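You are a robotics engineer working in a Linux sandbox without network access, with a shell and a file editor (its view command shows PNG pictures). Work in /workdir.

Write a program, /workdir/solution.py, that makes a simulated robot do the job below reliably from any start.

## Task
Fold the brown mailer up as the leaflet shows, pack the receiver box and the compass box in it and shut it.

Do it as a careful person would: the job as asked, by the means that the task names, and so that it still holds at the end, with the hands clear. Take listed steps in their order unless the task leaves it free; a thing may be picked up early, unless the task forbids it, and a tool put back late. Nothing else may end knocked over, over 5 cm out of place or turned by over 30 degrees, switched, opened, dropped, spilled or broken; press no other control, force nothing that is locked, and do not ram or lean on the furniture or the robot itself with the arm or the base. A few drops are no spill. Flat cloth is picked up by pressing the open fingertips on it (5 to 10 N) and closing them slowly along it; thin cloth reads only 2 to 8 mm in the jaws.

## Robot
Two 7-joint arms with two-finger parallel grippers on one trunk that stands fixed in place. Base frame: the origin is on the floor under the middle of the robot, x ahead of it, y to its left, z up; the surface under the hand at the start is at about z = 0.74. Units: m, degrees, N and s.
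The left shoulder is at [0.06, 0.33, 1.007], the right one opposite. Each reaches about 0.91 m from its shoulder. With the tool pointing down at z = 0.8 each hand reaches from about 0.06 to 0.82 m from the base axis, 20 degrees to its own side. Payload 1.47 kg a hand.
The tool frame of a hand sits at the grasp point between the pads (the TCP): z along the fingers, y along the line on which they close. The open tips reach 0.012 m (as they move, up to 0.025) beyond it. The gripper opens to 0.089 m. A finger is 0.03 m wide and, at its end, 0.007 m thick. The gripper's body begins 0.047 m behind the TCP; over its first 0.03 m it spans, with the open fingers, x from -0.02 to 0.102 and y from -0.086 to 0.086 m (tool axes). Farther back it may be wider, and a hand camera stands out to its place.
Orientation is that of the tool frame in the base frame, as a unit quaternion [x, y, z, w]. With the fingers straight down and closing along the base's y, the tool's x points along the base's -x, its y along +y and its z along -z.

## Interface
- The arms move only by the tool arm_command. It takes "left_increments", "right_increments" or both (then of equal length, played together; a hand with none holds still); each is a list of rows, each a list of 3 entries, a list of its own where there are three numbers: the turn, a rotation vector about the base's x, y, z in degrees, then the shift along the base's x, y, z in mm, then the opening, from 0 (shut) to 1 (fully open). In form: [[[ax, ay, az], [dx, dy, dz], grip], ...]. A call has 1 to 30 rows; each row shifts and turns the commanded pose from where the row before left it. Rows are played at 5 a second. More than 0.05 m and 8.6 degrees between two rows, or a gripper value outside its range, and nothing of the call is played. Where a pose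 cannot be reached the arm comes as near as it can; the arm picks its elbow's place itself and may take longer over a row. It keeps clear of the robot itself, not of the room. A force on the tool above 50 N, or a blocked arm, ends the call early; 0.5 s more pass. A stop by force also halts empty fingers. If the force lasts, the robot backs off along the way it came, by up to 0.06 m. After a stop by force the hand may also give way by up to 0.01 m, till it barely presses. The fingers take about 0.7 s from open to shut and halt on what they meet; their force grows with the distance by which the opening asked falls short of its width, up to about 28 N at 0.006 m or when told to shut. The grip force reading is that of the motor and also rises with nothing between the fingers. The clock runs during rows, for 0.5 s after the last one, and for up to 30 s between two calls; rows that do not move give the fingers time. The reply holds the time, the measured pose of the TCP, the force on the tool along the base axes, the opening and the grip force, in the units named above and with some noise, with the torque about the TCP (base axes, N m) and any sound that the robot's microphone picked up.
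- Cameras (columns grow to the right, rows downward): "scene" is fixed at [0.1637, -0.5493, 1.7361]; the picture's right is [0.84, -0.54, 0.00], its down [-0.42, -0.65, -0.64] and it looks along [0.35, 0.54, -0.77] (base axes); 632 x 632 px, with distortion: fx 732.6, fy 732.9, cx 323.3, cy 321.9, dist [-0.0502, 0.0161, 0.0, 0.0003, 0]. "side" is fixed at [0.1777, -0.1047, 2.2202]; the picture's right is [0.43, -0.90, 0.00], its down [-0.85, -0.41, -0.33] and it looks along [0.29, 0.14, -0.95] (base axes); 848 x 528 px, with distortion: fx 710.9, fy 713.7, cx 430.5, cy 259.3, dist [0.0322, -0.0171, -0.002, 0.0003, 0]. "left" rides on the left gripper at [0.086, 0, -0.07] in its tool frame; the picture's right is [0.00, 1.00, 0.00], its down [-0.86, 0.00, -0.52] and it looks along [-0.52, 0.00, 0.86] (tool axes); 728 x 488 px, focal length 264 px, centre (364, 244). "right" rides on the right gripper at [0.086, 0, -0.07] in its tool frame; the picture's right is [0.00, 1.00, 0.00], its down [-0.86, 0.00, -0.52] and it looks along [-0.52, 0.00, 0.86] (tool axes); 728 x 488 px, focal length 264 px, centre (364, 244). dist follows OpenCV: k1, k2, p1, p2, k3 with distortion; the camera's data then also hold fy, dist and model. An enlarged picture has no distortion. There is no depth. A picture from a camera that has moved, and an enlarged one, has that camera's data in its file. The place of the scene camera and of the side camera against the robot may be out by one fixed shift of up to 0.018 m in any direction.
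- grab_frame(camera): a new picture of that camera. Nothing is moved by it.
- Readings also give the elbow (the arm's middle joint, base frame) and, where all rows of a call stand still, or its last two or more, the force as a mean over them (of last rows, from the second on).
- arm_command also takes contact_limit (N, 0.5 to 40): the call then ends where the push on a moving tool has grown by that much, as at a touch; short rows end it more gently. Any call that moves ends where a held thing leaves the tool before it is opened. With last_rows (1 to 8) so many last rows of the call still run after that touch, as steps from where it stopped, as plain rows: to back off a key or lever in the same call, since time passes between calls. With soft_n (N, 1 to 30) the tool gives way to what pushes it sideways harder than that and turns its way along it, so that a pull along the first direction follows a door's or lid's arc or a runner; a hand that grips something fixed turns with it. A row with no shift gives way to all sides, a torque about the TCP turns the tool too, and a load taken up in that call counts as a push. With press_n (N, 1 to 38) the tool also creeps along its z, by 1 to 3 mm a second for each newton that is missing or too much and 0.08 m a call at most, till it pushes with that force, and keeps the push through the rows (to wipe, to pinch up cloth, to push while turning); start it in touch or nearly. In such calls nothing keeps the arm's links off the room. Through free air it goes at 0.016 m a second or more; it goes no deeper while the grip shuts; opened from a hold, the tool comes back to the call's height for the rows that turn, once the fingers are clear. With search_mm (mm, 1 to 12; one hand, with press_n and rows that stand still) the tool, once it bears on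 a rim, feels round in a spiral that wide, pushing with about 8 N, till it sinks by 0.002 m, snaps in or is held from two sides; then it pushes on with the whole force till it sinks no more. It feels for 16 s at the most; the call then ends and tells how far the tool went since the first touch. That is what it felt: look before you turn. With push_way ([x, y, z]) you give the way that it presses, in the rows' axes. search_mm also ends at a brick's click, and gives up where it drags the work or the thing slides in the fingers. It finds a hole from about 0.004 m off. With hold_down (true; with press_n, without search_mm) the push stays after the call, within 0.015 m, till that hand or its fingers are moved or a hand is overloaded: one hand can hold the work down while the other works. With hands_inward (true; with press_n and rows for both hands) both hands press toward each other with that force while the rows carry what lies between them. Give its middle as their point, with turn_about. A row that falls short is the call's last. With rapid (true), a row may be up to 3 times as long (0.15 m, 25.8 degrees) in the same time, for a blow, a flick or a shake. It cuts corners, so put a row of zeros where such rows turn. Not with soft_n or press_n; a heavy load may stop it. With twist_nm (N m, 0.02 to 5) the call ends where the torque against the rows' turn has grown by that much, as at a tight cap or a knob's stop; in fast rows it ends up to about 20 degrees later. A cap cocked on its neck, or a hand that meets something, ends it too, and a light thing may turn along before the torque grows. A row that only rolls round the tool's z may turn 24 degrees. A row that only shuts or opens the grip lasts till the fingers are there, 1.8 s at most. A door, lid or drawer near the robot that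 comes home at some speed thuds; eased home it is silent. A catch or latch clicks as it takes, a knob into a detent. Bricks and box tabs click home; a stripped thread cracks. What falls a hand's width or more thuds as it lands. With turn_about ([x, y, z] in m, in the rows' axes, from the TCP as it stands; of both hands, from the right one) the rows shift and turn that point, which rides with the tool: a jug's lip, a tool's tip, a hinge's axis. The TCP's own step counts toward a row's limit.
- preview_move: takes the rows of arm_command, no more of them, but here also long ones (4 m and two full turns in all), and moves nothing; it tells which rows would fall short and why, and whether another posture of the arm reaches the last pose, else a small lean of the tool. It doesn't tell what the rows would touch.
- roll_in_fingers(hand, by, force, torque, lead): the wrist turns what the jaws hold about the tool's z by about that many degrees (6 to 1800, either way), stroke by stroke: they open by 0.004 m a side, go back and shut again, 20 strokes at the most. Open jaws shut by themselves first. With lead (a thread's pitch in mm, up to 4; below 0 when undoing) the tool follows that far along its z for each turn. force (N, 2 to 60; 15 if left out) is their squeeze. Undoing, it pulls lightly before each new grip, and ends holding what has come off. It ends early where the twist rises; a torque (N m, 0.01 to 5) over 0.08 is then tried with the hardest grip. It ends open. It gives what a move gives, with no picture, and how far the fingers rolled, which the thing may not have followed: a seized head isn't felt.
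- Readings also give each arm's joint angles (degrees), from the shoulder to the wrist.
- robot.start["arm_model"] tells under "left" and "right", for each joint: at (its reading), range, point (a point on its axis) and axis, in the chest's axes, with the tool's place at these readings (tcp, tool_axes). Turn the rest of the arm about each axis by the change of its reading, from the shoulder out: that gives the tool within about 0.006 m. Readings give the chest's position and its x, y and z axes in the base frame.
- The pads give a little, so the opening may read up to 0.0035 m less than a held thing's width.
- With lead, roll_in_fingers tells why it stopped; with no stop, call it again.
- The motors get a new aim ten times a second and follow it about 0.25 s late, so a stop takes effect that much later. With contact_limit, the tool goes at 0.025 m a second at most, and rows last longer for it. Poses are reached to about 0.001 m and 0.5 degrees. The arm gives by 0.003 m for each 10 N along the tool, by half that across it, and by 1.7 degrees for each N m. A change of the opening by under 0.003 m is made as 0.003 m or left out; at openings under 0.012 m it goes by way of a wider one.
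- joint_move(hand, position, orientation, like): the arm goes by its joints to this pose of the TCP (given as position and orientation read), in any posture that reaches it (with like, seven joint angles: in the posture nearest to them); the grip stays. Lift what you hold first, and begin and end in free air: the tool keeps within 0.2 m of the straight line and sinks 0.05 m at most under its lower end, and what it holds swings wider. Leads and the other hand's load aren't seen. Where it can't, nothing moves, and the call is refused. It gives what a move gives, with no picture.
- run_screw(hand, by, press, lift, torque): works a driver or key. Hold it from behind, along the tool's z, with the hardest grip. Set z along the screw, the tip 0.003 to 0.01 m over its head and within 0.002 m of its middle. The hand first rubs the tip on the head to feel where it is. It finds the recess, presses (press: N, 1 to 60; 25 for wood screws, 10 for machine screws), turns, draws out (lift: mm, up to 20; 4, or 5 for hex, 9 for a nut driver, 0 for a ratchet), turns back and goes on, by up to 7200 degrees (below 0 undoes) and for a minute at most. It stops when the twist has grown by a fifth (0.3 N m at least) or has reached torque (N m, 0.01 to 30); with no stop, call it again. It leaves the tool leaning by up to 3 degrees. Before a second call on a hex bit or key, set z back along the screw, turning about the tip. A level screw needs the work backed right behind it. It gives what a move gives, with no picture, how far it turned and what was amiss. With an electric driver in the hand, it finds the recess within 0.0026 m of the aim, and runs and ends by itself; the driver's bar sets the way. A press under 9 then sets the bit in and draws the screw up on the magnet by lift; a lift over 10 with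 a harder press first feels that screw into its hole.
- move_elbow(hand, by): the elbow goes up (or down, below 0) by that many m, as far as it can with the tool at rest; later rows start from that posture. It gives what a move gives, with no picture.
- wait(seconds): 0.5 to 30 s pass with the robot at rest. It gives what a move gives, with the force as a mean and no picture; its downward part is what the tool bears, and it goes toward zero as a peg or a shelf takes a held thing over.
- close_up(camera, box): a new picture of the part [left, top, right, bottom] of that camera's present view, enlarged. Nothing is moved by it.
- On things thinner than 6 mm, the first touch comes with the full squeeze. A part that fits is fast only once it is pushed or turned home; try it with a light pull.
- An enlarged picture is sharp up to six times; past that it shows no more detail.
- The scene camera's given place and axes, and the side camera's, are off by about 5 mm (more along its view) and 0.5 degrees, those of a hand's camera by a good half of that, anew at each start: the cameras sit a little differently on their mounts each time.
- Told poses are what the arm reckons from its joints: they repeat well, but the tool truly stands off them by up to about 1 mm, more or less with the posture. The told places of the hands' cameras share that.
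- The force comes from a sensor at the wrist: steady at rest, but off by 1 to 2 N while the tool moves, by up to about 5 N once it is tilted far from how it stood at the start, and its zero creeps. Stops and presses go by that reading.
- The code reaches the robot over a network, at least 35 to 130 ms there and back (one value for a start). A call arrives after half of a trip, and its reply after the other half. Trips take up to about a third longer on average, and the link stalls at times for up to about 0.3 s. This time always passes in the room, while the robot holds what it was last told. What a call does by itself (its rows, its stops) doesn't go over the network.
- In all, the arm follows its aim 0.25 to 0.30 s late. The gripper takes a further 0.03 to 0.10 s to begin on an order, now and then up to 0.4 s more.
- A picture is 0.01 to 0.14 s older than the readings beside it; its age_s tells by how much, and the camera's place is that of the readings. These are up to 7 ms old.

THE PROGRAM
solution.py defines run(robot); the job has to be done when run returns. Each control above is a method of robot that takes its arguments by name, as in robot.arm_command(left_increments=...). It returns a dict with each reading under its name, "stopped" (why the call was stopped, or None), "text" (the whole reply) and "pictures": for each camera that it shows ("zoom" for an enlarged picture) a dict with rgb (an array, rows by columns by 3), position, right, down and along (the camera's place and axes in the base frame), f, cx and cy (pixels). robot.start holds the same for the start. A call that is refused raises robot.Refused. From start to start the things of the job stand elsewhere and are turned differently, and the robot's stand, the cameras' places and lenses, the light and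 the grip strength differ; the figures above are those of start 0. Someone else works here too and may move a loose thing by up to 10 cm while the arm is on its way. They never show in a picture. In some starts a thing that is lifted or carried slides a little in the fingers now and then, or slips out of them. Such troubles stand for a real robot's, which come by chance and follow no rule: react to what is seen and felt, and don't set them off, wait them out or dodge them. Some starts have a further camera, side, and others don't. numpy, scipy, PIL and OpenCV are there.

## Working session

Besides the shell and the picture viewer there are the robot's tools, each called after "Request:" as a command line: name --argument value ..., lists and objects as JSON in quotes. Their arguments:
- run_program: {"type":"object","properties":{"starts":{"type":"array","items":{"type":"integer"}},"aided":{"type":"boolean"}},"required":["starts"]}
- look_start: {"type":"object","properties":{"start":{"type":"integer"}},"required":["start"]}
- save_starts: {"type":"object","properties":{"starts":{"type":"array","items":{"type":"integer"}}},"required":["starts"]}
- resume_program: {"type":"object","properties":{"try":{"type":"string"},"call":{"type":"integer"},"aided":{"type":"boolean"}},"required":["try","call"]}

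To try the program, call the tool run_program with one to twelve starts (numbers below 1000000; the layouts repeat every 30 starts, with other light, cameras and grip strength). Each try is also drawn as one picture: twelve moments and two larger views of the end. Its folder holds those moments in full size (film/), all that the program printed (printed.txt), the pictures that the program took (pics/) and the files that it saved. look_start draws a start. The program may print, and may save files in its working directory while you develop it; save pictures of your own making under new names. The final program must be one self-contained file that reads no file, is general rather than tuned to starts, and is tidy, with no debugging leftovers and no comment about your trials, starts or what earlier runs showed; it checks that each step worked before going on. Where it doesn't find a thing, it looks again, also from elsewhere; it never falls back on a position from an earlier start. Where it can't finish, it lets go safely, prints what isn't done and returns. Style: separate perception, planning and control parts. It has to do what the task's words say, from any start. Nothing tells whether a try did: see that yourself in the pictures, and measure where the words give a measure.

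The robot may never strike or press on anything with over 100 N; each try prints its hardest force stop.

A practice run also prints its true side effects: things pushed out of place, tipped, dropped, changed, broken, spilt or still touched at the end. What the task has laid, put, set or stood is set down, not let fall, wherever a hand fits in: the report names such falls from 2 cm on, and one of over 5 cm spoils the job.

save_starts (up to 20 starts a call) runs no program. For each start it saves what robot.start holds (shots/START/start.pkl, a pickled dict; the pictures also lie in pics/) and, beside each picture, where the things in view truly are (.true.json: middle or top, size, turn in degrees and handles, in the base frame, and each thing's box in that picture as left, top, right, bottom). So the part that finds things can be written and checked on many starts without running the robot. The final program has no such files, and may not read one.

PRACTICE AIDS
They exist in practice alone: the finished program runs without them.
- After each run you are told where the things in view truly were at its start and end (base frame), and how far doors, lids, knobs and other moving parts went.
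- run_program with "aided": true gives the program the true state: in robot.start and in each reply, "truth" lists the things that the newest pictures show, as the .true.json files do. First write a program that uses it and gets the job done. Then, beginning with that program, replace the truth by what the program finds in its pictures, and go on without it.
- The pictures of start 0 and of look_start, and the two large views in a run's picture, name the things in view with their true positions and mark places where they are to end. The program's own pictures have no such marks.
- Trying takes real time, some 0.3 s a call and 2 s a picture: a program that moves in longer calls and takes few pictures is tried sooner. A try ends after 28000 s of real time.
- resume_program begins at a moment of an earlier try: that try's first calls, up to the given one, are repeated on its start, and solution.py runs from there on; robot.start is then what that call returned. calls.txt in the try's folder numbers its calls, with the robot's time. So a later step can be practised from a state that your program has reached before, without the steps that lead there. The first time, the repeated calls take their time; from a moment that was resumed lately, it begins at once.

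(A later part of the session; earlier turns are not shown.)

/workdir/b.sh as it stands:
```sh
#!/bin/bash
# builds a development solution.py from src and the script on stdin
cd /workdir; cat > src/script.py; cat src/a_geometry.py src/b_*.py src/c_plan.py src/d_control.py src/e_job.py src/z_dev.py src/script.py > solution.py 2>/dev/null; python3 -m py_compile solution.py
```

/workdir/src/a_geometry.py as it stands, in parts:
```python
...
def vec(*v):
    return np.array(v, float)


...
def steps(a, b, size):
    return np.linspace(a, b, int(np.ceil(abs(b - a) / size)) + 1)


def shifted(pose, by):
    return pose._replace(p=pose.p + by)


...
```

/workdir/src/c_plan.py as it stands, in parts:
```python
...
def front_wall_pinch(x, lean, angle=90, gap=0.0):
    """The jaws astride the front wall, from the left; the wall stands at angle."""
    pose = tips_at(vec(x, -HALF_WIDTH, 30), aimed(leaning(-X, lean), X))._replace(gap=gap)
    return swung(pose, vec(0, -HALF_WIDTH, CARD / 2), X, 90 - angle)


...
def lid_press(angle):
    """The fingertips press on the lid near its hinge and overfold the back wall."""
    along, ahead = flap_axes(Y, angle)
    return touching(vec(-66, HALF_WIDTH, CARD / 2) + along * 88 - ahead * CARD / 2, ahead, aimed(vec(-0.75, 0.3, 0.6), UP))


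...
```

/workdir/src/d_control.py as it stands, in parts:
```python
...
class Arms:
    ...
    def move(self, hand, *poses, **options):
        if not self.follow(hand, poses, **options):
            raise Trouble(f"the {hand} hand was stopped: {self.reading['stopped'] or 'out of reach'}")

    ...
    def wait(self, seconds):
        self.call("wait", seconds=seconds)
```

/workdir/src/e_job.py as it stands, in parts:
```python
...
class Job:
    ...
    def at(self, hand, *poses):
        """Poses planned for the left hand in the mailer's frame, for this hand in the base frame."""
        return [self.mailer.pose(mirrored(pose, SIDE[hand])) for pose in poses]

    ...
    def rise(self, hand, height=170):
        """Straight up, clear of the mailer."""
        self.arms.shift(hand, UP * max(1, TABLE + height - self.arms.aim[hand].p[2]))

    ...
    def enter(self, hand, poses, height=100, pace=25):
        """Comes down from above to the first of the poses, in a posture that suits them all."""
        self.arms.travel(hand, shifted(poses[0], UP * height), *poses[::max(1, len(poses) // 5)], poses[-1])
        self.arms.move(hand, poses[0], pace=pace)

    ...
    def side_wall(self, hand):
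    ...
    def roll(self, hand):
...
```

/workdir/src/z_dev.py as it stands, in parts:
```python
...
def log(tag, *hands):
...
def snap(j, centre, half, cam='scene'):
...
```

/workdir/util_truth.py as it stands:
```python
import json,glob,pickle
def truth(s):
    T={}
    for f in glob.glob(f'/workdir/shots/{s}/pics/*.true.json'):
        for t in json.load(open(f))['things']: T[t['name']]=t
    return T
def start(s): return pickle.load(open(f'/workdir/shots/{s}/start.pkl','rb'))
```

```bash
cd /workdir; cat src/d_control.py src/e_job.py src/z_dev.py
```

```text
# ======================================================================================
# Control
# ======================================================================================

class Arms:
    """Moves the hands through poses in the base frame and keeps the newest readings."""

    def __init__(self, robot):
        self.robot, self.reading = robot, robot.start
        self.aim = {hand: self.pose(hand) for hand in HANDS}
        self.zero = {hand: np.zeros(3) for hand in HANDS}
        self.model = {hand: Kinematics(robot.start, hand) for hand in HANDS}

    def pose(self, hand):
        r = self.reading
        return Pose(np.array(r[hand + "_position"]) * 1000,
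                    Rotation.from_quat(r[hand + "_orientation"]).as_matrix(), r[hand + "_opening"] * 1000)

    def force(self, hand):
        return self.reading[hand + "_force"] - self.zero[hand]

    def joints(self, hand):
        return np.array(self.reading[hand + "_joint angles"])

    def call(self, name, **arguments):
        try:
            self.reading = getattr(self.robot, name)(**arguments)
        except self.robot.Refused as refusal:
            raise Trouble(f"the robot refused {name}: {refusal}") from None
        return self.reading

    def resume(self, hand):
        self.aim[hand] = self.pose(hand)._replace(gap=self.aim[hand].gap)

    @staticmethod
    def rows(last, poses, pace):
        """The path cut into steps that are no longer than pace."""
        for goal in poses:
            twist = turn_between(last.R, goal.R)
            count = int(np.ceil(max(np.linalg.norm(goal.p - last.p) / pace, np.linalg.norm(twist) / min(8, pace), 1e-6)))
            for t in np.arange(1, count + 1) / count:
                yield Pose(last.p + t * (goal.p - last.p), Rotation.from_rotvec(twist * t, degrees=True).as_matrix() @ last.R,
                           last.gap + t * (goal.gap - last.gap))
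            last = goal

    def follow(self, hand, poses, pace=25, settle=0, **options):
        """Plays the path; tells whether it was played to its end."""
        rows = list(self.rows(self.aim[hand], poses, pace))
        rows += rows[-1:] * settle
        while rows:
            batch, rows, increments = rows[:30], rows[30:], []
            for pose in batch:
                old, self.aim[hand] = self.aim[hand], pose
                increments.append([turn_between(old.R, pose.R).round(4).tolist(), (pose.p - old.p).round(3).tolist(),
                                   float(np.clip(pose.gap / JAW, 0, 1))])
            reply = self.call("arm_command", **{hand + "_increments": increments}, **options)
            if reply["stopped"] or "out of reach" in reply["text"]:
                self.resume(hand)
                if "held thing left" not in (reply["stopped"] or ""):
                    return False
                reached = int(np.argmin([np.linalg.norm(pose.p - self.aim[hand].p) for pose in batch]))
                rows = list(self.rows(self.aim[hand], batch[reached:] + rows, pace))
        return True

    def move(self, hand, *poses, **options):
        if not self.follow(hand, poses, **options):
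            raise Trouble(f"the {hand} hand was stopped: {self.reading['stopped'] or 'out of reach'}")

    def shift(self, hand, by, **options):
        self.move(hand, shifted(self.aim[hand], by), **options)

    def grip(self, hand, gap):
        self.move(hand, self.aim[hand]._replace(gap=gap), settle=2)

    def travel(self, hand, *poses):
        """Goes by the joints to the first pose, in a posture that suits all of them."""
        _, q = self.model[hand].posture(poses)
        if q is None:
            raise Trouble(f"the {hand} arm cannot reach")
        if abs(poses[0].gap - self.aim[hand].gap) > 1:
            self.grip(hand, poses[0].gap)
        self.call("joint_move", hand=hand, position=(poses[0].p / 1000).tolist(),
                  orientation=Rotation.from_matrix(poses[0].R).as_quat().tolist(), like=q.tolist())
        self.resume(hand)

    def tare(self, hand):
        self.move(hand, self.aim[hand], settle=2)
        self.zero[hand] = self.zero[hand] + self.force(hand)

    def bear(self, hand, force):
        """One step toward feeling this force on the tool."""
        self.shift(hand, (self.force(hand) - force) * vec(0.5, 0.5, 0.45), pace=2, settle=2)

    def wait(self, seconds):
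        self.call("wait", seconds=seconds)


# ======================================================================================
# The job
# ======================================================================================

SETTING = 20


class Job:
    def __init__(self, robot):
        self.arms = Arms(robot)
        self.mailer = None

    def at(self, hand, *poses):
        """Poses planned for the left hand in the mailer's frame, for this hand in the base frame."""
        return [self.mailer.pose(mirrored(pose, SIDE[hand])) for pose in poses]

    def easiest(self, hand, choices):
        return min(choices, key=lambda poses: self.arms.model[hand].posture(poses)[0])

    def rise(self, hand, height=170):
        """Straight up, clear of the mailer."""
        self.arms.shift(hand, UP * max(1, TABLE + height - self.arms.aim[hand].p[2]))

    def place(self, *poses):
        return [self.mailer.pose(pose) for pose in poses]

    def enter(self, hand, poses, height=100, pace=25):
        """Comes down from above to the first of the poses, in a posture that suits them all."""
        self.arms.travel(hand, shifted(poses[0], UP * height), *poses[::max(1, len(poses) // 5)], poses[-1])
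        self.arms.move(hand, poses[0], pace=pace)

    def hold_down(self, hand, pose, force):
        """Presses straight down, without dragging the card along."""
        self.enter(hand, [shifted(pose, UP * 5)])
        self.arms.tare(hand)
        self.arms.move(hand, pose, settle=2)
        for level in (*steps(0, force, 7)[1:], force):
            self.arms.bear(hand, UP * level)

    def let_up(self, hand, height=170):
        for share in (0.5, 0):
            self.arms.bear(hand, UP * share * self.arms.force(hand)[2])
        self.rise(hand, height)

    def prise_front_wall(self, push):
        """Pushes on the front wall's edge with that force and carries it up by friction."""
        arms, hand, back = self.arms, "right", self.mailer.R @ Y
        camera = min((X, -X), key=lambda c: arms.model[hand].posture(self.place(edge_lift(0, WALL, c)))[0])
        start, = self.place(shifted(edge_lift(0, WALL + 8, camera), -UP * 0.3))
        self.enter(hand, [shifted(start, UP * 10)])
        arms.tare(hand)
        arms.move(hand, start, pace=5)
        squeeze = -2.0
        for level in (0.3 * push, 0.6 * push, 0.9 * push, push):
            arms.bear("left", UP * 31 + back * level / 2)
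            squeeze += min(5, (level + arms.force(hand) @ back) / 1.5)
            arms.move(hand, *self.place(edge_lift(0, WALL - squeeze, camera)), pace=2, settle=2)
        for a0, a1 in ((0, 10), (10, 22), (22, 35), (35, 52)):
            squeeze += np.clip((push + arms.force(hand) @ back) / 1.5, -2, 4)
            arms.move(hand, *self.place(*(edge_lift(a, WALL - squeeze, camera) for a in steps(a0, a1, 3))), pace=3, settle=2)
        log(f'prised sq {squeeze:.1f}', hand, 'left')
        arms.shift(hand, -back * 50, pace=5)
        arms.bear("left", UP * 24)
        self.rise(hand, 110)

    def raise_front_wall(self):
        arms = self.arms
        self.hold_down("left", *self.place(card_press(0, 10, vec(-0.55, 0.4, 1))), 30)
        self.look()
        self.prise_front_wall(16)
        log('released', 'left')
        self.look()
        path = self.place(shifted(front_wall_push(15), -Y * 20), *(front_wall_push(a) for a in steps(15, 145, 4)))
        self.enter("right", path, 90)
        arms.move("right", *path, pace=6)
        arms.wait(SETTING)
        log('overfolded', "right", "left")
        arms.move("right", *self.place(*(front_wall_push(a) for a in steps(145, 60, 8))), pace=10)
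        self.rise("right")
        self.let_up("left")
        log('front up')

    def stand_by(self, hand):
        pose = Pose(vec(420, -SIDE[hand] * 380, TABLE + 230), aimed(UP, X), self.arms.aim[hand].gap)
        self.arms.travel(hand, pose)

    def pinch_front_wall(self, hand, angle=83):
        arms = self.arms
        self.enter(hand, self.at(hand, front_wall_pinch(-45, 25, 80, 50)), 90, 15)
        arms.move(hand, *self.at(hand, front_wall_pinch(-45, 25, angle, 50)))
        arms.grip(hand, 0)
        log('pinched', hand)

    def let_go(self, hand, height=130):
        self.arms.grip(hand, 40)
        self.rise(hand, height)

    def tilt(self, hand, angle):
        """Rolls the pinched mailer so that its side away from this hand comes up."""
        pose = self.arms.aim[hand]
        pivot, = self.at(hand, Pose(vec(-215, 0, 0), np.eye(3), 0))
        axis = self.mailer.R @ Y * SIDE[hand]
        self.arms.move(hand, swung(pose, pivot.p, axis, angle), pace=5)

    def raise_back_wall(self):
        arms, holder, pusher = self.arms, "right", "left"
        self.look()
        self.stand_by(pusher)
        self.pinch_front_wall(holder)
        self.look()
        path = self.at(pusher, lid_push(10, -25), *(lid_push(a) for a in steps(10, 160, 5)))
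        self.enter(pusher, path, 90)
        self.tilt(holder, 8)
        arms.move(pusher, path[1], pace=8)
        self.tilt(holder, -8)
        self.let_go(holder)
        self.hold_down(holder, *self.at(holder, card_press(-15, 0, vec(-0.7, -0.2, 1))), 20)
        self.look()
        arms.move(pusher, *self.at(pusher, *(lid_push(a) for a in steps(10, 100, 5))), pace=12)
        arms.wait(8)
        log('lid 100', pusher)
        arms.move(pusher, *self.at(pusher, *(lid_push(a) for a in steps(100, 50, 5))), pace=15)
        self.let_up(holder, 130)
        self.hold_down(holder, *self.at(holder, card_press(-172, 0, vec(-0.45, 0, 1), 76)), 22)
        self.look()
        arms.move(pusher, *self.at(pusher, *(lid_push(a) for a in steps(50, 95, 5)), lid_press(105)), pace=10)
        log('lid 105', pusher, holder)
        for a0, a1 in ((105, 135), (135, 142), (142, 148)):
            arms.move(pusher, *self.at(pusher, *(lid_press(a) for a in steps(a0, a1, 5))), pace=8, settle=1)
            log(f'lid {a1}', pusher, holder)
        arms.wait(SETTING)
        log('set', pusher)
        arms.move(pusher, *self.at(pusher, *(lid_press(a) for a in steps(148, 80, 8)), shifted(lid_press(80), vec(-110, 15, 20))), pace=12)
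        self.let_up(holder)
        log('back up')

    def fold_ear(self, hand, end, angle, wall):
        arms = self.arms
        start = shifted(ear_push(end, 0, wall), end * Y * 12)
        path = self.at(hand, shifted(start, -X * 45), start, *(ear_push(end, a, wall) for a in steps(0, angle, 6)))
        self.enter(hand, path, 60)
        arms.move(hand, *path, pace=7, settle=1)
        arms.wait(15)
        log(f'ear {end}', hand, OTHER[hand])
        back = [ear_push(end, a, wall) for a in steps(angle, 70, 10)]
        arms.move(hand, *self.at(hand, *back, shifted(back[-1], vec(-50, 0, 20))), pace=10)
        log('rest')

    def side_wall(self, hand):
        arms, holder = self.arms, OTHER[hand]
        path = self.at(hand, shifted(side_wall_lift(10), -X * 45), *(side_wall_lift(a) for a in steps(10, 90, 4)))
        self.enter(hand, path, 60)
        self.tilt(holder, 6)
        arms.move(hand, path[1], pace=8)
        log('under', hand, holder)
        self.tilt(holder, -6)
        log('down', hand, holder)
        for a0, a1 in ((10, 30), (30, 60), (60, 88)):
            arms.move(hand, *self.at(hand, *(side_wall_lift(a) for a in steps(a0, a1, 4))), pace=8)
            log(f'lift {a1}', hand, holder)
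        snap(self, (-60, 0, 40), 150, hand)

    def roll(self, hand):
        arms, holder = self.arms, OTHER[hand]
        for a0, a1 in ((0, 45), (45, 90), (90, 120), (120, 150), (150, 180)):
            arms.move(hand, *self.at(hand, *(side_wall_roll(a) for a in steps(a0, a1, 5))), pace=5, settle=1)
            log(f'roll {a1}', hand, holder)
            if a1 in (90, 150): snap(self, (-60, 0, 40), 150, hand)
        arms.grip(hand, 0)
        log('squeezed', hand, holder)
        arms.grip(hand, 40)
        log('opened', hand, holder)
        self.rise(hand)

    def drag(self, target):
        arms, hand = self.arms, "right"
        self.look()
        self.stand_by("left")
        grasp = front_wall_pinch(-30, 0, 83, 0)
        turned = wrap(target.yaw - self.mailer.yaw)
        way = [Place(self.mailer.x + t * (target.x - self.mailer.x), self.mailer.y + t * (target.y - self.mailer.y), self.mailer.yaw + t * turned) for t in np.linspace(0, 1, 12)]
        path = self.easiest(hand, [[place.pose(swung(mirrored(grasp, 1), mirrored(grasp, 1).p, grasp.R[:, 2], flip)) for place in way] for flip in (0, 180)])
        self.enter(hand, [pose._replace(gap=50) for pose in path], 90, 15)
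        arms.grip(hand, 0)
        log('pinched', hand)
        arms.move(hand, *path, pace=15)
        arms.grip(hand, 40)
        self.rise(hand)
        self.mailer = target
        log('dragged', hand)


from PIL import Image
np.set_printoptions(precision=1, suppress=True, linewidth=200)
DEV = dict(T={}, shots=[], n=0, cams={})
_call = Arms.call
def _call2(self, name, **k):
    r = _call(self, name, **k); DEV['n'] += 1
    for t in r.get('truth') or []:
        o = DEV['T'].get(t['name'])
        if o and t['name'].endswith('box') and np.linalg.norm(np.subtract(o['centre'], t['centre'])) > .004 and not DEV.get('carry'): print(f"   MOVED [{DEV['n']} {name}]", t['name'], o['centre'], t['centre'], t['yaw'], self.pose('left').p, self.pose('right').p)
    for t in r.get('truth') or []: DEV['T'][t['name'].replace('brown mailer ', '')] = dict(t, n=DEV['n'])
    if name=='arm_command' and not r['stopped'] and 'press_n' not in k:
        for h in HANDS:
            if h+'_increments' in k: DEV.setdefault('rec',[]).append((h,self.joints(h),self.pose(h).p-self.aim[h].p,turn_between(self.aim[h].R,self.pose(h).R),np.array(r[h+'_force']),np.array(r[h+'_moment'])))
    for l in r['text'].split('\n'):
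        if 'sound' in l or 'heard' in l: print('   SOUND', l)
    if r['stopped']: print('   STOPPED', r['stopped'])
    return r
Arms.call = _call2
def short(n): return ''.join(w[0] for w in n.split()).upper() if ' ' in n else n
def log(tag, *hands):
    j = DEV['job']; a = j.arms; T = DEV['T']; o = f"[{DEV['n']} t{a.reading['time']:.0f}] {tag}"
    m = T.get('brown mailer')
    for h in hands:
        p = a.pose(h); R = j.mailer.R
        o += f" |{h[0]} e{(p.p - a.aim[h].p) @ R} F{a.force(h) @ R} g{p.gap:.1f}"
    ang = ' '.join(f"{short(n)}={t['now']:.0f}{'' if t.get('n',0)>=DEV['n']-1 else '?'}" for n, t in sorted(T.items()) if 'now' in t and abs(t['now']) > 1.5)
    d = j.mailer.local(np.array(m['centre']) * 1000) if m and j.mailer else None
    print(o, '|', ang, '| off', d, f"{m['yaw'] - j.mailer.yaw:.0f} tilt {m['tilt']}" if d is not None else '')
def snap(j, centre, half, cam='scene'):
    r = j.arms.robot; DEV['n'] += 1
    if cam in HANDS:
        im = r.grab_frame(camera=cam)['pictures'][cam]['rgb']
    else:
        if cam not in DEV['cams']: DEV['cams'][cam] = r.grab_frame(camera=cam)['pictures'][cam]; DEV['n'] += 1
        c = DEV['cams'][cam]; d = j.mailer.point(centre) / 1000 - c['position']; z = d @ c['along']
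        u = c['cx'] + c['f'] * (d @ c['right']) / z; v = c['cy'] + c['f'] * (d @ c['down']) / z; w = c['f'] * half / 1000 / z
        H, W = c['rgb'].shape[:2]
        im = r.close_up(camera=cam, box=[int(max(0, u - w)), int(max(0, v - w)), int(min(W, u + w)), int(min(H, v + w))])['pictures']['zoom']['rgb']
    DEV['shots'].append(im)
def sheet(cols=3, size=520):
    S = DEV['shots']
    if not S: return
    cols = min(cols, len(S)); hh = max(int(size * min(1, im.shape[0] / im.shape[1])) for im in S); W = Image.new('RGB', (size * cols, hh * ((len(S) + cols - 1) // cols)))
    for i, im in enumerate(S):
        im = Image.fromarray(im); im.thumbnail((size, size)); W.paste(im, (size * (i % cols), hh * (i // cols)))
    W.save('sheet.png')
def true_place():
    T = DEV['T']; m = T['brown mailer']; yaw = m['yaw']
    return Place(m['centre'][0] * 1000, m['centre'][1] * 1000, yaw)
def _look(self): self.mailer = true_place()
Job.look = _look
def run(robot):
    for t in robot.start.get('truth') or []: DEV['T'][t['name'].replace('brown mailer ', '')] = t
    j = DEV['job'] = Job(robot)
    try:
        script(j)
    except Trouble as e:
        print('TROUBLE', e); log('end', 'left', 'right')
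    finally:
        sheet()
        import pickle; pickle.dump(DEV.get('rec'),open('rec.pkl','wb'))
np.set_printoptions(legacy='1.25')
```

```bash
cd /workdir; cat src/script.py; tail -40 runs/035_start5/printed.txt; ls runs/035_start5 runs/035_start5/film | head -50; ls pics
```

```text
def script(j):
    j.look()
    j.raise_front_wall()
    j.drag(Place(510,20,-90))
    j.raise_back_wall()
    j.look()
    j.pinch_front_wall('right')
    j.look()
    j.fold_ear('left',1,152,82)
    j.fold_ear('left',-1,152,83)
    j.arms.move('right',*j.at('right',front_wall_pinch(-45,25,89,0)))
    j.side_wall('left')
    j.roll('left')
    snap(j,(-60,0,40),150,'left')
[28 t50] prised sq 11.3 |r e[  0.4 -10.    1.8] F[  5.4 -17.8  11.1] g0.0 |l e[ 2.7 13.3 17.5] F[ 1.9  9.  28.1] g0.0 | FW=43 | off [0. 1. 1.] 0 tilt 0
[31 t56] released |l e[ 2.   9.6 15.3] F[-1.6  1.2 29. ] g0.0 | FW=18 | off [0. 1. 1.] 0 tilt 0
[37 t90] overfolded |r e[-0.9 -3.   1.4] F[ 1.5 -7.6  4.2] g23.9 |l e[ 1.7 10.  15.4] F[-1.1  2.  28.7] g0.0 | FW=142 LFE=-15 RFE=-15 | off [0. 0. 1.] 0 tilt 0
[42 t101] front up | FW=84 | off [-1.1 -3.   1. ] 0 tilt 0
[47 t111] pinched |r e[-0.3  0.3 -0.1] F[-0.2  0.2  0. ] g2.9 | FW=83 | off [-1.  0.  2.] 0 tilt 0
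   MOVED [48 arm_command] compass box [0.54, -0.197, 0.748] [0.558, -0.224, 0.748] -157.0 [419.9 380.2 970.2] [446.8  -9.9 793.7]
[50 t117] dragged |r e[-0.1 -0.1 -0.1] F[-0.  -0.1 -0.2] g40.0 | FW=83 | off [-1. -1.  2.] 1 tilt 0
[56 t126] pinched |r e[ 0.2 -0.  -0.4] F[-0.2 -0.3  0.2] g2.9 | FW=83 | off [0. 0. 2.] 0 tilt 0
[74 t169] lid 100 |l e[-1.  -0.3  0.2] F[-2.1  1.8 -0.2] g0.0 | BW=91 FW=84 LLW=18 lid=7 | off [0. 1. 1.] 0 tilt 0
[89 t197] lid 105 |l e[-0.1 -0.3  0.4] F[-1.1  1.3  1.2] g0.0 |r e[-0.9  4.6 11.4] F[-0.3 -2.6 20.9] g79.6 | BW=105 FW=84? LLW=10 lid=4 | off [0. 0. 2.] 0 tilt 0
[90 t200] lid 135 |l e[-0.3 -0.3  0.1] F[-1.5  1.4  0.7] g0.0 |r e[-1.   4.6 11.3] F[-0.3 -2.7 21.1] g79.6 | BW=134 FW=84? LLW=10 lid=4 | off [0. 0. 2.] 0 tilt 0
[91 t201] lid 142 |l e[-0.3  0.8  1.5] F[-0.2  3.4  1.7] g0.0 |r e[-1.1  4.5 11.3] F[-0.2 -2.7 21.1] g79.6 | BW=138 FW=84? LBE=-3 LLW=10 lid=8 RBE=-3 | off [-0. -1.  2.] 0 tilt 0
[92 t203] lid 148 |l e[-0.2  2.   2.9] F[-0.3  3.9  4.8] g0.0 |r e[-1.1  4.5 11.3] F[-0.4 -2.9 21.1] g79.6 | BW=141 FW=84? LBE=-8 LLW=10 lid=11 RBE=-8 | off [-0. -1.  2.] 0 tilt 0
[93 t223] set |l e[-0.3  0.9  1.8] F[-0.8  2.6  3.5] g0.0 | BW=143 FW=84? LBE=-14 LLW=10 lid=10 RBE=-14 | off [-0. -1.  1.] 0 tilt 0
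   STOPPED stopped in row 3 (right hand): the held thing left the tool; the commanded pose is now the measured one
[98 t234] back up | BW=84? FW=84 LLW=10 lid=10? | off [-0. -2.  1.] 0 tilt 0
[103 t245] pinched |r e[ 0.4  0.8 -0.3] F[-0.  -0.4 -0.1] g2.9 | BW=83 FW=83 LLW=10 | off [0. 1. 2.] 0 tilt 0
[108 t276] ear 1 |l e[-0.4  0.4  0.1] F[-1.8 -0.1 -0.3] g0.0 |r e[ 0.9  1.1 -0. ] F[ 0.7  0.2 -0.2] g3.1 | BW=78 FW=83 LBE=150 LLW=10 | off [ 1. -0.  2.] 0 tilt 0
[109 t281] rest | BW=78 FW=83 LBE=90 LLW=10 | off [0. 0. 2.] 0 tilt 0
   MOVED [110 joint_move] receiver box [0.543, 0.367, 0.748] [0.475, 0.326, 0.748] -59.0 [415.3 210.2 834.1] [446.3 -36.  791.4]
[114 t311] ear -1 |l e[-0.6  0.3 -0.3] F[-1.3  0.9 -0.1] g0.0 |r e[ 1.   0.6 -0.2] F[ 0.3 -1.1 -0.2] g2.9 | BW=78 FW=83 LBE=90 LFE=150 LLW=10 | off [-0. -1.  2.] 0 tilt 0
[115 t316] rest | BW=78 FW=83 LBE=89 LFE=89 LLW=10 | off [0. 0. 2.] 0 tilt 0
   MOVED [119 arm_command] receiver box [0.475, 0.326, 0.748] [0.477, 0.32, 0.748] -59.0 [476.6 298.8 772.9] [452.3 -35.9 791.3]
   MOVED [121 arm_command] receiver box [0.477, 0.319, 0.748] [0.478, 0.274, 0.748] -59.0 [477.4 253.2 772.9] [452.5 -42.2 808.2]
[121 t324] under |l e[-1.   1.5  3.3] F[-2.   0.2  5.2] g15.1 |r e[ 0.8  0.8 -0. ] F[ 0.2 -0.4 -0. ] g2.9 | BW=77 FW=84 LBE=89? LFE=89 LLW=10? RIW=2 ROW=2 RWT=2 | off [ 1. -0. 20.] 0 tilt 8
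[122 t326] down |l e[-0.9  1.5  3.3] F[-1.8  0.2  5.2] g15.1 |r e[ 0.8  0.8 -0.1] F[ 0.7 -0.2  0.6] g2.9 | BW=77 FW=89 LBE=89 LFE=89 LIW=5 LLW=10? LOW=11 LWT=6 | off [0. 1. 2.] 0 tilt 0
[123 t328] lift 30 |l e[-0.5 -0.7  0.3] F[-1.6  0.2 -0.7] g13.5 |r e[ 0.8  0.8 -0.1] F[ 1.1 -0.3  0.3] g2.9 | BW=77 FW=89 LBE=89 LFE=89 LIW=9 LLW=10? LOW=22 LWT=10 | off [0. 1. 2.] 0 tilt 0
[124 t331] lift 60 |l e[ 0.1 -0.9  0.6] F[-1.3  0.2 -0.8] g13.5 |r e[0.7 0.8 0.1] F[ 0.6 -0.5  0.2] g2.9 | BW=77 FW=88 LBE=89 LFE=89 LIW=7 LLW=10 LOW=56 LWT=8 | off [0. 1. 2.] 0 tilt 0
[125 t333] lift 88 |l e[ 0.  -1.3  1.1] F[-1.2 -0.4 -0.2] g14.0 |r e[0.6 0.8 0.1] F[ 0.4 -0.2 -0. ] g2.9 | BW=77 FW=88 LBE=89 LFE=89 LIW=6 LLW=10 LOW=84 LWT=7 | off [0. 1. 2.] 0 tilt 0
[127 t336] roll 45 |l e[ 0.7 -0.4  2.1] F[-1.2 -0.4  2.6] g36.9 |r e[ 0.8  0.7 -0.4] F[ 1.3 -0.3 -1.5] g2.9 | BW=77 FW=89 LBE=92 LFE=90 LIW=13 LLW=10 LOW=90 LWT=30 | off [1. 1. 2.] 0 tilt 0
[128 t339] roll 90 |l e[-0.1 -1.3  2.2] F[-1.4  0.   2.5] g52.5 |r e[ 0.7  0.6 -0.6] F[ 1.3 -0.6 -1.9] g2.9 | BW=78 FW=89 LBE=98 LFE=90 LIW=22 LLW=10 LOW=90 LWT=67 | off [1. 1. 2.] 0 tilt 0
[130 t342] roll 120 |l e[ 0.4 -0.8  2.6] F[-0.4 -0.7  3.3] g40.0 |r e[ 0.7  0.8 -0.6] F[ 0.3 -0.4 -1.9] g2.9 | BW=78 FW=89 LBE=96 LFE=90 LIW=56 LLW=10 LOW=90 LWT=64 | off [1. 1. 2.] 0 tilt 0
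[131 t344] roll 150 |l e[ 0.4 -0.2  3.3] F[ 0.4 -0.4  3.9] g28.3 |r e[ 0.5  0.7 -0.5] F[-0.2 -0.4 -1.9] g2.9 | BW=78 FW=89 LBE=93 LFE=90 LIW=90 LLW=10 LOW=90 LWT=57 | off [0. 1. 2.] 0 tilt 0
[133 t347] roll 180 |l e[ 2.1 -0.1  5.5] F[ 2.4 -1.8  8.1] g15.1 |r e[ 0.1  0.7 -0.5] F[-2.   0.  -1.8] g3.1 | BW=79 FW=89 LBE=90 LFE=90 LIW=114 LLW=10 LOW=90 LWT=55 | off [0. 1. 2.] 0 tilt 0
[134 t348] squeezed |l e[0.4 0.1 4.2] F[-0.4 -0.2  6.5] g9.1 |r e[ 0.6  0.8 -0.4] F[-0.6  0.  -1.3] g2.9 | BW=80 FW=89 LBE=90 LFE=90 LIW=122 LLW=10 LOW=90 LWT=57 | off [1. 1. 2.] 0 tilt 0
[135 t350] opened |l e[ 0.6 -0.2  4.5] F[ 1.1 -0.1  0.7] g40.3 |r e[ 0.5  0.7 -0.4] F[-0.9 -0.1 -0.5] g2.9 | BW=81 FW=89 LBE=89 LFE=90 LIW=104 LLW=10 LOW=89 LWT=50 | off [0. 1. 2.] 0 tilt 0
runs/035_start5:
calls.txt
film
film.png
pics
printed.txt
rec.pkl
sheet.png
solution.py

runs/035_start5/film:
00_0s.png
01_18s.png
02_36s.png
03_53s.png
04_90s.png
05_109s.png
06_138s.png
07_169s.png
08_200s.png
09_250s.png
10_311s.png
11_352s.png
grip.png
m.png
outline.png
scenes0.png
scenes1.png
scenes2.png
sheet.png
tops.png
```

View /workdir/runs/035_start5/sheet.png

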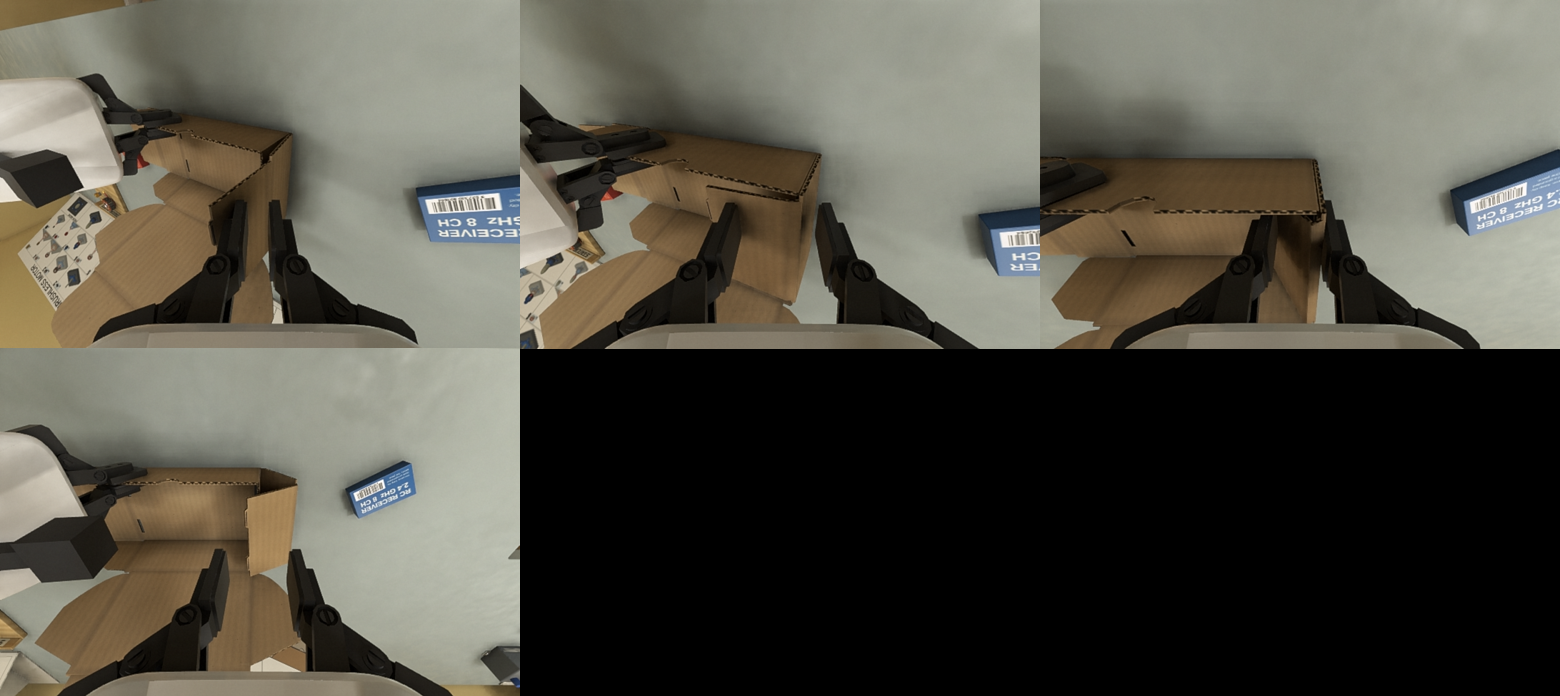

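View /workdir/start0/pics/000_scene.png

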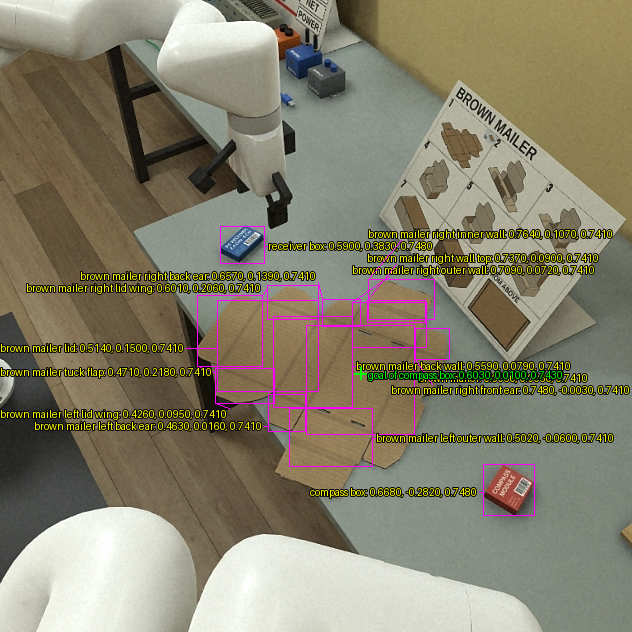

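```bash
cd /workdir; ./b.sh <<'EOF'
def script(j):
    a=j.arms
    j.look()
    a.aim['right']=a.aim['right']._replace(gap=0)
    a.aim['left']=a.aim['left']._replace(gap=0)
    a.move('right',*j.at('right',front_wall_pinch(-45,25,90,0)))
    out=shifted(lid_press(72), vec(-110, 15, 20))
    path=j.at('left',out,*(lid_press(x) for x in steps(72,100,4)))
    j.rise('left')
    j.enter('left',path,60)
    a.move('left',*path,pace=8,settle=2)
    log('pushed','left','right')
    a.wait(10)
    log('pushed','left','right')
    a.move('left',*path[::-1],pace=10,settle=2)
    log('back','left','right')
    j.side_wall('left')
    j.roll('left')
    snap(j,(-60,0,40),150,'left')
EOF
```

```text
(no output)
```

Request:
resume_program --try "runs/035_start5" --call 115 --aided true

```text
start 5: the program ran to its end; ended at 389 s after 28 calls; force stops 0; side effects: dx mailer front is still touched; picture: runs/036_start5/film.png
truly, at the start (base frame, m): brown mailer middle [0.442, 0.07, 0.741], turned -89.0 degrees; receiver box middle [0.543, 0.367, 0.748], turned -84.0 degrees; brown mailer inside top [0.446, 0.07, 0.743], turned -89.0 degrees; compass box middle [0.54, -0.197, 0.748], turned -132.0 degrees; brown mailer right inner wall middle [0.444, -0.118, 0.741], turned to 0.0 degrees (shut 90.0, open 0.0); brown mailer right wall top middle [0.444, -0.086, 0.741], turned to 0.0 degrees (shut 90.0, open 0.0); brown mailer right outer wall middle [0.443, -0.053, 0.741], turned to -0.0 degrees (shut 90.0, open 0.0); brown mailer right front ear middle [0.359, -0.046, 0.741], turned to -0.0 degrees (shut 90.0, open 0.0); brown mailer right back ear middle [0.528, -0.044, 0.741], turned to 0.0 degrees (shut 90.0, open 0.0); brown mailer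 left inner wall middle [0.44, 0.258, 0.741], turned to 0.0 degrees (shut 90.0, open 0.0); brown mailer left wall top middle [0.44, 0.226, 0.741], turned to 0.0 degrees (shut 90.0, open 0.0); brown mailer left front ear middle [0.356, 0.184, 0.741], turned to -0.0 degrees (shut 90.0, open 0.0); brown mailer left outer wall middle [0.441, 0.193, 0.741], turned to -0.0 degrees (shut 90.0, open 0.0); brown mailer right lid wing middle [0.614, -0.032, 0.741], turned to 0.0 degrees (shut 90.0, open 0.0); brown mailer left back ear middle [0.525, 0.186, 0.741], turned to 0.0 degrees (shut 90.0, open 0.0); brown mailer front wall middle [0.356, 0.069, 0.741], turned to 0.0 degrees (shut 90.0, open 0.0)
truly, at the end (base frame, m): brown mailer middle [0.508, 0.021, 0.742], turned -89.0 degrees; receiver box middle [0.476, 0.271, 0.748], turned -59.0 degrees; brown mailer inside top [0.512, 0.021, 0.744], turned -89.0 degrees; compass box middle [0.559, -0.229, 0.748], turned -159.0 degrees; brown mailer front wall middle [0.451, 0.02, 0.772], turned to 89.3 degrees (shut 90.0, open 0.0); brown mailer right front ear middle [0.453, -0.095, 0.771], turned to -0.8 degrees (shut 90.0, open 0.0); brown mailer right outer wall middle [0.51, -0.102, 0.742], turned to 0.8 degrees (shut 90.0, open 0.0); brown mailer left inner wall middle [0.507, 0.123, 0.806], turned to 59.9 degrees (shut 90.0, open 0.0); brown mailer left lid wing middle [0.575, 0.125, 0.856], turned to 6.5 degrees (shut 90.0, open 0.0); brown mailer right wall top middle [0.51, -0.135, 0.743], turned to 1.2 degrees (shut 90.0, open 0.0); brown mailer left wall top middle [0.507, 0.15, 0.792], turned to 46.3 degrees (shut 90.0, open 0.0); brown mailer back wall middle [0.569, 0.022, 0.771], turned to 82.7 degrees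 (shut 90.0, open 0.0); brown mailer right back ear middle [0.57, -0.093, 0.769], turned to -0.7 degrees (shut 90.0, open 0.0); brown mailer left front ear middle [0.475, 0.111, 0.771], turned to 89.4 degrees (shut 90.0, open 0.0); brown mailer tuck flap middle [0.589, 0.022, 0.935], turned to -0.0 degrees (shut 90.0, open 0.0); brown mailer lid middle [0.579, 0.022, 0.855], turned to 0.8 degrees (shut 90.0, open 0.0)
truly, parts that move: brown mailer right inner wall turns from 90 (shut) to 0 (open) degrees: 0 at the start, 0 to 2 on the way, 1.3 at the end; brown mailer right wall top turns from 90 (shut) to 0 (open) degrees: 0 at the start, -0.8 to 2.4 on the way, 1.2 at the end; brown mailer right outer wall turns from 90 (shut) to 0 (open) degrees: -0 at the start, -0 to 2.4 on the way, 0.8 at the end; brown mailer right front ear turns from 90 (shut) to 0 (open) degrees: -0 at the start, -14.7 to -0 on the way, -0.8 at the end; brown mailer right back ear turns from 90 (shut) to 0 (open) degrees: 0 at the start, -13.9 to 0 on the way, -0.7 at the end; brown mailer left inner wall turns from 90 (shut) to 0 (open) degrees: 0 at the start, 0 to 111.6 on the way, 59.9 at the end; brown mailer left wall top turns from 90 (shut) to 0 (open) degrees: 0 at the start, 0 to 83.1 on the way, 46.3 at the end; brown mailer left front ear turns from 90 (shut) to 0 (open) degrees: -0 at the start, -14.7 to 149.7 on the way, 89.4 at the end
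12 arm_command] receiver box [0.477, 0.319, 0.748] [0.477, 0.275, 0.748] -59.0 [477.  254.4 772.3] [451.9 -41.6 808.4]
[12 t360] under |l e[-2.2  1.1  2.7] F[-2.8 -1.3  7.8] g15.6 |r e[ 0.2 -0.7  0.2] F[-0.2 -0.1  0.2] g2.9 | BW=80 FW=86 LBE=89? LFE=89 LLW=6? RIW=2 ROW=2 RWT=2 | off [-0. -1. 22.] 0 tilt 8
[13 t361] down |l e[-1.8  1.3  2.7] F[-2.2 -0.7  7.2] g15.6 |r e[0.2 0.  0.8] F[ 1.  -0.3  0.8] g2.9 | BW=80 FW=89 LBE=89? LFE=89 LIW=5 LLW=6? LOW=10 LWT=6 | off [-1.  0.  4.] 0 tilt 1
   MOVED [14 arm_command] receiver box [0.478, 0.275, 0.748] [0.476, 0.271, 0.748] -59.0 [475.5 238.1 796.3] [452.3 -35.6 792. ]
[14 t364] lift 30 |l e[-0.5 -0.7  0.1] F[-2.   0.  -0.1] g13.5 |r e[ 0.5 -0.2  0.2] F[ 1.3 -0.1  1. ] g2.9 | BW=80 FW=90 LBE=89 LFE=89 LIW=9 LLW=6? LOW=21 LWT=10 | off [0. 0. 4.] 0 tilt 1
[15 t366] lift 60 |l e[ 0.4 -0.7  0.8] F[-1.7 -0.6  0.2] g13.5 |r e[ 0.3 -0.2  0.2] F[ 1.  -0.   1.2] g2.9 | BW=80 FW=90 LBE=89 LFE=89 LIW=7 LLW=6 LOW=55 LWT=8 | off [-1.  0.  4.] 0 tilt 1
[16 t369] lift 88 |l e[ 0.7 -0.6  0.8] F[-1.1 -0.2  0.4] g13.5 |r e[ 0.2 -0.2  0.1] F[0.3 0.3 1. ] g2.9 | BW=80 FW=90 LBE=89 LFE=89 LIW=6 LLW=6 LOW=83 LWT=7 | off [-1.  0.  3.] 0 tilt 1
[18 t372] roll 45 |l e[-0.6 -0.2  1.4] F[-1.2 -0.5  2.2] g37.7 |r e[ 0.6 -0.3 -0.2] F[1.4 0.4 0.4] g2.9 | BW=80 FW=90 LBE=90 LFE=90 LIW=12 LLW=6 LOW=90 LWT=32 | off [0. 0. 3.] 0 tilt 1
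[19 t375] roll 90 |l e[-0.6 -0.7  2.1] F[-1.2 -0.4  2.8] g53.3 |r e[ 0.2 -0.5 -0.4] F[ 1.1 -0.3 -0.3] g2.9 | BW=81 FW=90 LBE=93 LFE=90 LIW=25 LLW=6 LOW=90 LWT=66 | off [0. 0. 2.] 0 tilt 0
[21 t378] roll 120 |l e[ 0.8 -1.3  1.6] F[ 0.1 -0.5  3.2] g40.8 |r e[ 0.  -0.4 -0.8] F[ 0.4  0.1 -1.6] g2.9 | BW=82 FW=90 LBE=94 LFE=90 LIW=38 LLW=6 LOW=90 LWT=80 | off [0. 0. 2.] 0 tilt 0
[22 t380] roll 150 |l e[ 0.1 -0.7  1.9] F[ 0.2 -0.6  3.4] g28.3 |r e[-0.2 -0.4 -0.4] F[ 0.2 -0.1 -1.9] g2.9 | BW=83 FW=90 LBE=93 LFE=90 LIW=64 LLW=6 LOW=90 LWT=83 | off [0. 0. 2.] 0 tilt 0
[24 t383] roll 180 |l e[ 2.3 -0.3  5.8] F[ 2.3 -2.9 11.6] g16.4 |r e[-0.3 -0.3 -0.8] F[-0.5  0.9 -3.4] g2.9 | BW=83 FW=90 LBE=89 LFE=89 LIW=88 LLW=6 LOW=89 LWT=80 | off [0. 0. 2.] 0 tilt 0
[25 t384] squeezed |l e[ 0.1 -0.1  5.3] F[-0.5 -0.9 11.2] g9.1 |r e[ 0.1  0.  -0.4] F[ 0.3  1.  -2.1] g2.9 | BW=83 FW=90 LBE=90 LFE=90 LIW=112 LLW=6 LOW=90 LWT=68 | off [1. 1. 2.] 0 tilt 0
[26 t387] opened |l e[-0.2 -0.9  6. ] F[ 1.3 -0.3  0.9] g40.3 |r e[-0.  -0.2 -0. ] F[-1.3  0.1  0.1] g2.9 | BW=83 FW=89 LBE=89 LFE=89 LIW=87 LLW=6 LOW=88 LWT=66 | off [0. 0. 2.] 0 tilt 0
```

```bash
cd /workdir; python3 -c "
from util_truth import *
T=truth(0)
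for k,v in T.items(): print(k, {a:b for a,b in v.items() if a not in('name','box')})
" | cut -c1-420; head -12 runs/036_start5/printed.txt; cat runs/036_start5/calls.txt | tail -8 | cut -c1-300
```

```text
brown mailer {'centre': [0.606, 0.006, 0.741], 'size': [0.186, 0.113, 0.003], 'yaw': 33.0, 'tilt': 0, 'foot_top_z': [0.74, 0.743]}
receiver box {'centre': [0.59, 0.383, 0.748], 'size': [0.075, 0.045, 0.016], 'yaw': 22.0, 'tilt': 0, 'foot_top_z': [0.74, 0.756]}
brown mailer inside {'top': [0.603, 0.01, 0.743], 'size': [0.142, 0.086], 'yaw': 33.0}
compass box {'centre': [0.668, -0.282, 0.748], 'size': [0.056, 0.052, 0.017], 'yaw': 21.0, 'tilt': 0, 'foot_top_z': [0.74, 0.757]}
brown mailer right lid wing {'centre': [0.601, 0.206, 0.741], 'handles': [[0.612, 0.227, 0.741]], 'moves': 'turns', 'axis': [0.54, -0.84, 0.0], 'pivot': [0.584, 0.193, 0.741], 'now': 0.0, 'shut_open': [90.0, 0.0]}
brown mailer tuck flap {'centre': [0.471, 0.218, 0.741], 'handles': [[0.461, 0.233, 0.741]], 'moves': 'turns', 'axis': [0.84, 0.54, 0.0], 'pivot': [0.485, 0.196, 0.741], 'now': -0.0, 'shut_open': [90.0, 0.0]}
brown mailer lid {'centre': [0.514, 0.15, 0.741], 'moves': 'turns', 'axis': [0.84, 0.54, 0.0], 'pivot': [0.543, 0.104, 0.741], 'now': -0.0, 'shut_open': [90.0, 0.0]}
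brown mailer right back ear {'centre': [0.657, 0.139, 0.741], 'handles': [[0.675, 0.147, 0.741]], 'moves': 'turns', 'axis': [0.54, -0.84, 0.0], 'pivot': [0.635, 0.128, 0.741], 'now': 0.0, 'shut_open': [90.0, 0.0]}
brown mailer back wall {'centre': [0.559, 0.079, 0.741], 'moves': 'turns', 'axis': [0.84, 0.54, 0.0], 'pivot': [0.575, 0.054, 0.741], 'now': -0.0, 'shut_open': [90.0, 0.0]}
brown mailer left lid wing {'centre': [0.426, 0.095, 0.741], 'handles': [[0.403, 0.094, 0.741]], 'moves': 'turns', 'axis': [-0.54, 0.84, 0.0], 'pivot': [0.446, 0.105, 0.741], 'now': 0.0, 'shut_open': [90.0, 0.0]}
brown mailer right outer wall {'centre': [0.709, 0.072, 0.741], 'moves': 'turns', 'axis': [0.54, -0.84, 0.0], 'pivot': [0.684, 0.056, 0.741], 'now': -0.0, 'shut_open': [90.0, 0.0]}
brown mailer right wall top {'centre': [0.737, 0.09, 0.741], 'moves': 'turns', 'axis': [0.54, -0.84, 0.0], 'pivot': [0.734, 0.088, 0.741], 'now': 0.0, 'shut_open': [90.0, 0.0]}
brown mailer right inner wall {'centre': [0.764, 0.107, 0.741], 'handles': [[0.782, 0.119, 0.741]], 'moves': 'turns', 'axis': [0.54, -0.84, 0.0], 'pivot': [0.74, 0.092, 0.741], 'now': 0.0, 'shut_open': [90.0, 0.0]}
brown mailer left back ear {'centre': [0.463, 0.016, 0.741], 'handles': [[0.449, 0.002, 0.741]], 'moves': 'turns', 'axis': [-0.54, 0.84, 0.0], 'pivot': [0.483, 0.031, 0.741], 'now': 0.0, 'shut_open': [90.0, 0.0]}
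brown mailer left outer wall {'centre': [0.502, -0.06, 0.741], 'moves': 'turns', 'axis': [-0.54, 0.84, 0.0], 'pivot': [0.527, -0.044, 0.741], 'now': -0.0, 'shut_open': [90.0, 0.0]}
brown mailer right front ear {'centre': [0.748, -0.003, 0.741], 'handles': [[0.762, 0.01, 0.741]], 'moves': 'turns', 'axis': [0.54, -0.84, 0.0], 'pivot': [0.728, -0.019, 0.741], 'now': -0.0, 'shut_open': [90.0, 0.0]}
[5 t332] pushed |l e[-10.6   7.5   3.8] F[-11.4   8.8   3.2] g0.0 |r e[ 4.5 -2.9  0.2] F[10.4 -6.9  4.4] g2.9 | BW=92 FW=92 LBE=89 LFE=89 LLW=6 | off [ 3.9 -3.1  6. ] 0 tilt 2
[6 t342] pushed |l e[-10.3   7.    3.5] F[-11.2   8.2   3. ] g0.0 |r e[ 4.5 -3.   0.2] F[10.1 -6.9  4.7] g2.9 | BW=92 FW=92 LBE=89 LFE=89 LLW=5 | off [ 3.9 -3.1  6. ] 0 tilt 2
[7 t347] back |l e[-0.1 -0.3  0.6] F[-0.5 -0.1  0. ] g0.0 |r e[ 0.2 -0.4  0.2] F[ 0.1 -0.1  0.3] g2.9 | BW=81 FW=90 LBE=89 LFE=89 LLW=6 | off [0. 0. 3.] 0 tilt 1
   MOVED [10 arm_command] receiver box [0.475, 0.326, 0.748] [0.478, 0.32, 0.748] -59.0 [477.3 299.4 773.1] [452.  -35.4 792.1]
   MOVED [12 arm_command] receiver box [0.477, 0.319, 0.748] [0.477, 0.275, 0.748] -59.0 [477.  254.4 772.3] [451.9 -41.6 808.4]
[12 t360] under |l e[-2.2  1.1  2.7] F[-2.8 -1.3  7.8] g15.6 |r e[ 0.2 -0.7  0.2] F[-0.2 -0.1  0.2] g2.9 | BW=80 FW=86 LBE=89? LFE=89 LLW=6? RIW=2 ROW=2 RWT=2 | off [-0. -1. 22.] 0 tilt 8
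[13 t361] down |l e[-1.8  1.3  2.7] F[-2.2 -0.7  7.2] g15.6 |r e[0.2 0.  0.8] F[ 1.  -0.3  0.8] g2.9 | BW=80 FW=89 LBE=89? LFE=89 LIW=5 LLW=6? LOW=10 LWT=6 | off [-1.  0.  4.] 0 tilt 1
   MOVED [14 arm_command] receiver box [0.478, 0.275, 0.748] [0.476, 0.271, 0.748] -59.0 [475.5 238.1 796.3] [452.3 -35.6 792. ]
[14 t364] lift 30 |l e[-0.5 -0.7  0.1] F[-2.   0.  -0.1] g13.5 |r e[ 0.5 -0.2  0.2] F[ 1.3 -0.1  1. ] g2.9 | BW=80 FW=90 LBE=89 LFE=89 LIW=9 LLW=6? LOW=21 LWT=10 | off [0. 0. 4.] 0 tilt 1
[15 t366] lift 60 |l e[ 0.4 -0.7  0.8] F[-1.7 -0.6  0.2] g13.5 |r e[ 0.3 -0.2  0.2] F[ 1.  -0.   1.2] g2.9 | BW=80 FW=90 LBE=89 LFE=89 LIW=7 LLW=6 LOW=55 LWT=8 | off [-1.  0.  4.] 0 tilt 1
[16 t369] lift 88 |l e[ 0.7 -0.6  0.8] F[-1.1 -0.2  0.4] g13.5 |r e[ 0.2 -0.2  0.1] F[0.3 0.3 1. ] g2.9 | BW=80 FW=90 LBE=89 LFE=89 LIW=6 LLW=6 LOW=83 LWT=7 | off [-1.  0.  3.] 0 tilt 1
[18 t372] roll 45 |l e[-0.6 -0.2  1.4] F[-1.2 -0.5  2.2] g37.7 |r e[ 0.6 -0.3 -0.2] F[1.4 0.4 0.4] g2.9 | BW=80 FW=90 LBE=90 LFE=90 LIW=12 LLW=6 LOW=90 LWT=32 | off [0. 0. 3.] 0 tilt 1
136 377.6 s arm_command
137 379.9 s arm_command
138 380.0 s grab_frame
139 382.9 s arm_command
140 384.2 s arm_command
141 386.8 s arm_command
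142 388.4 s arm_command
143 388.5 s grab_frame
```

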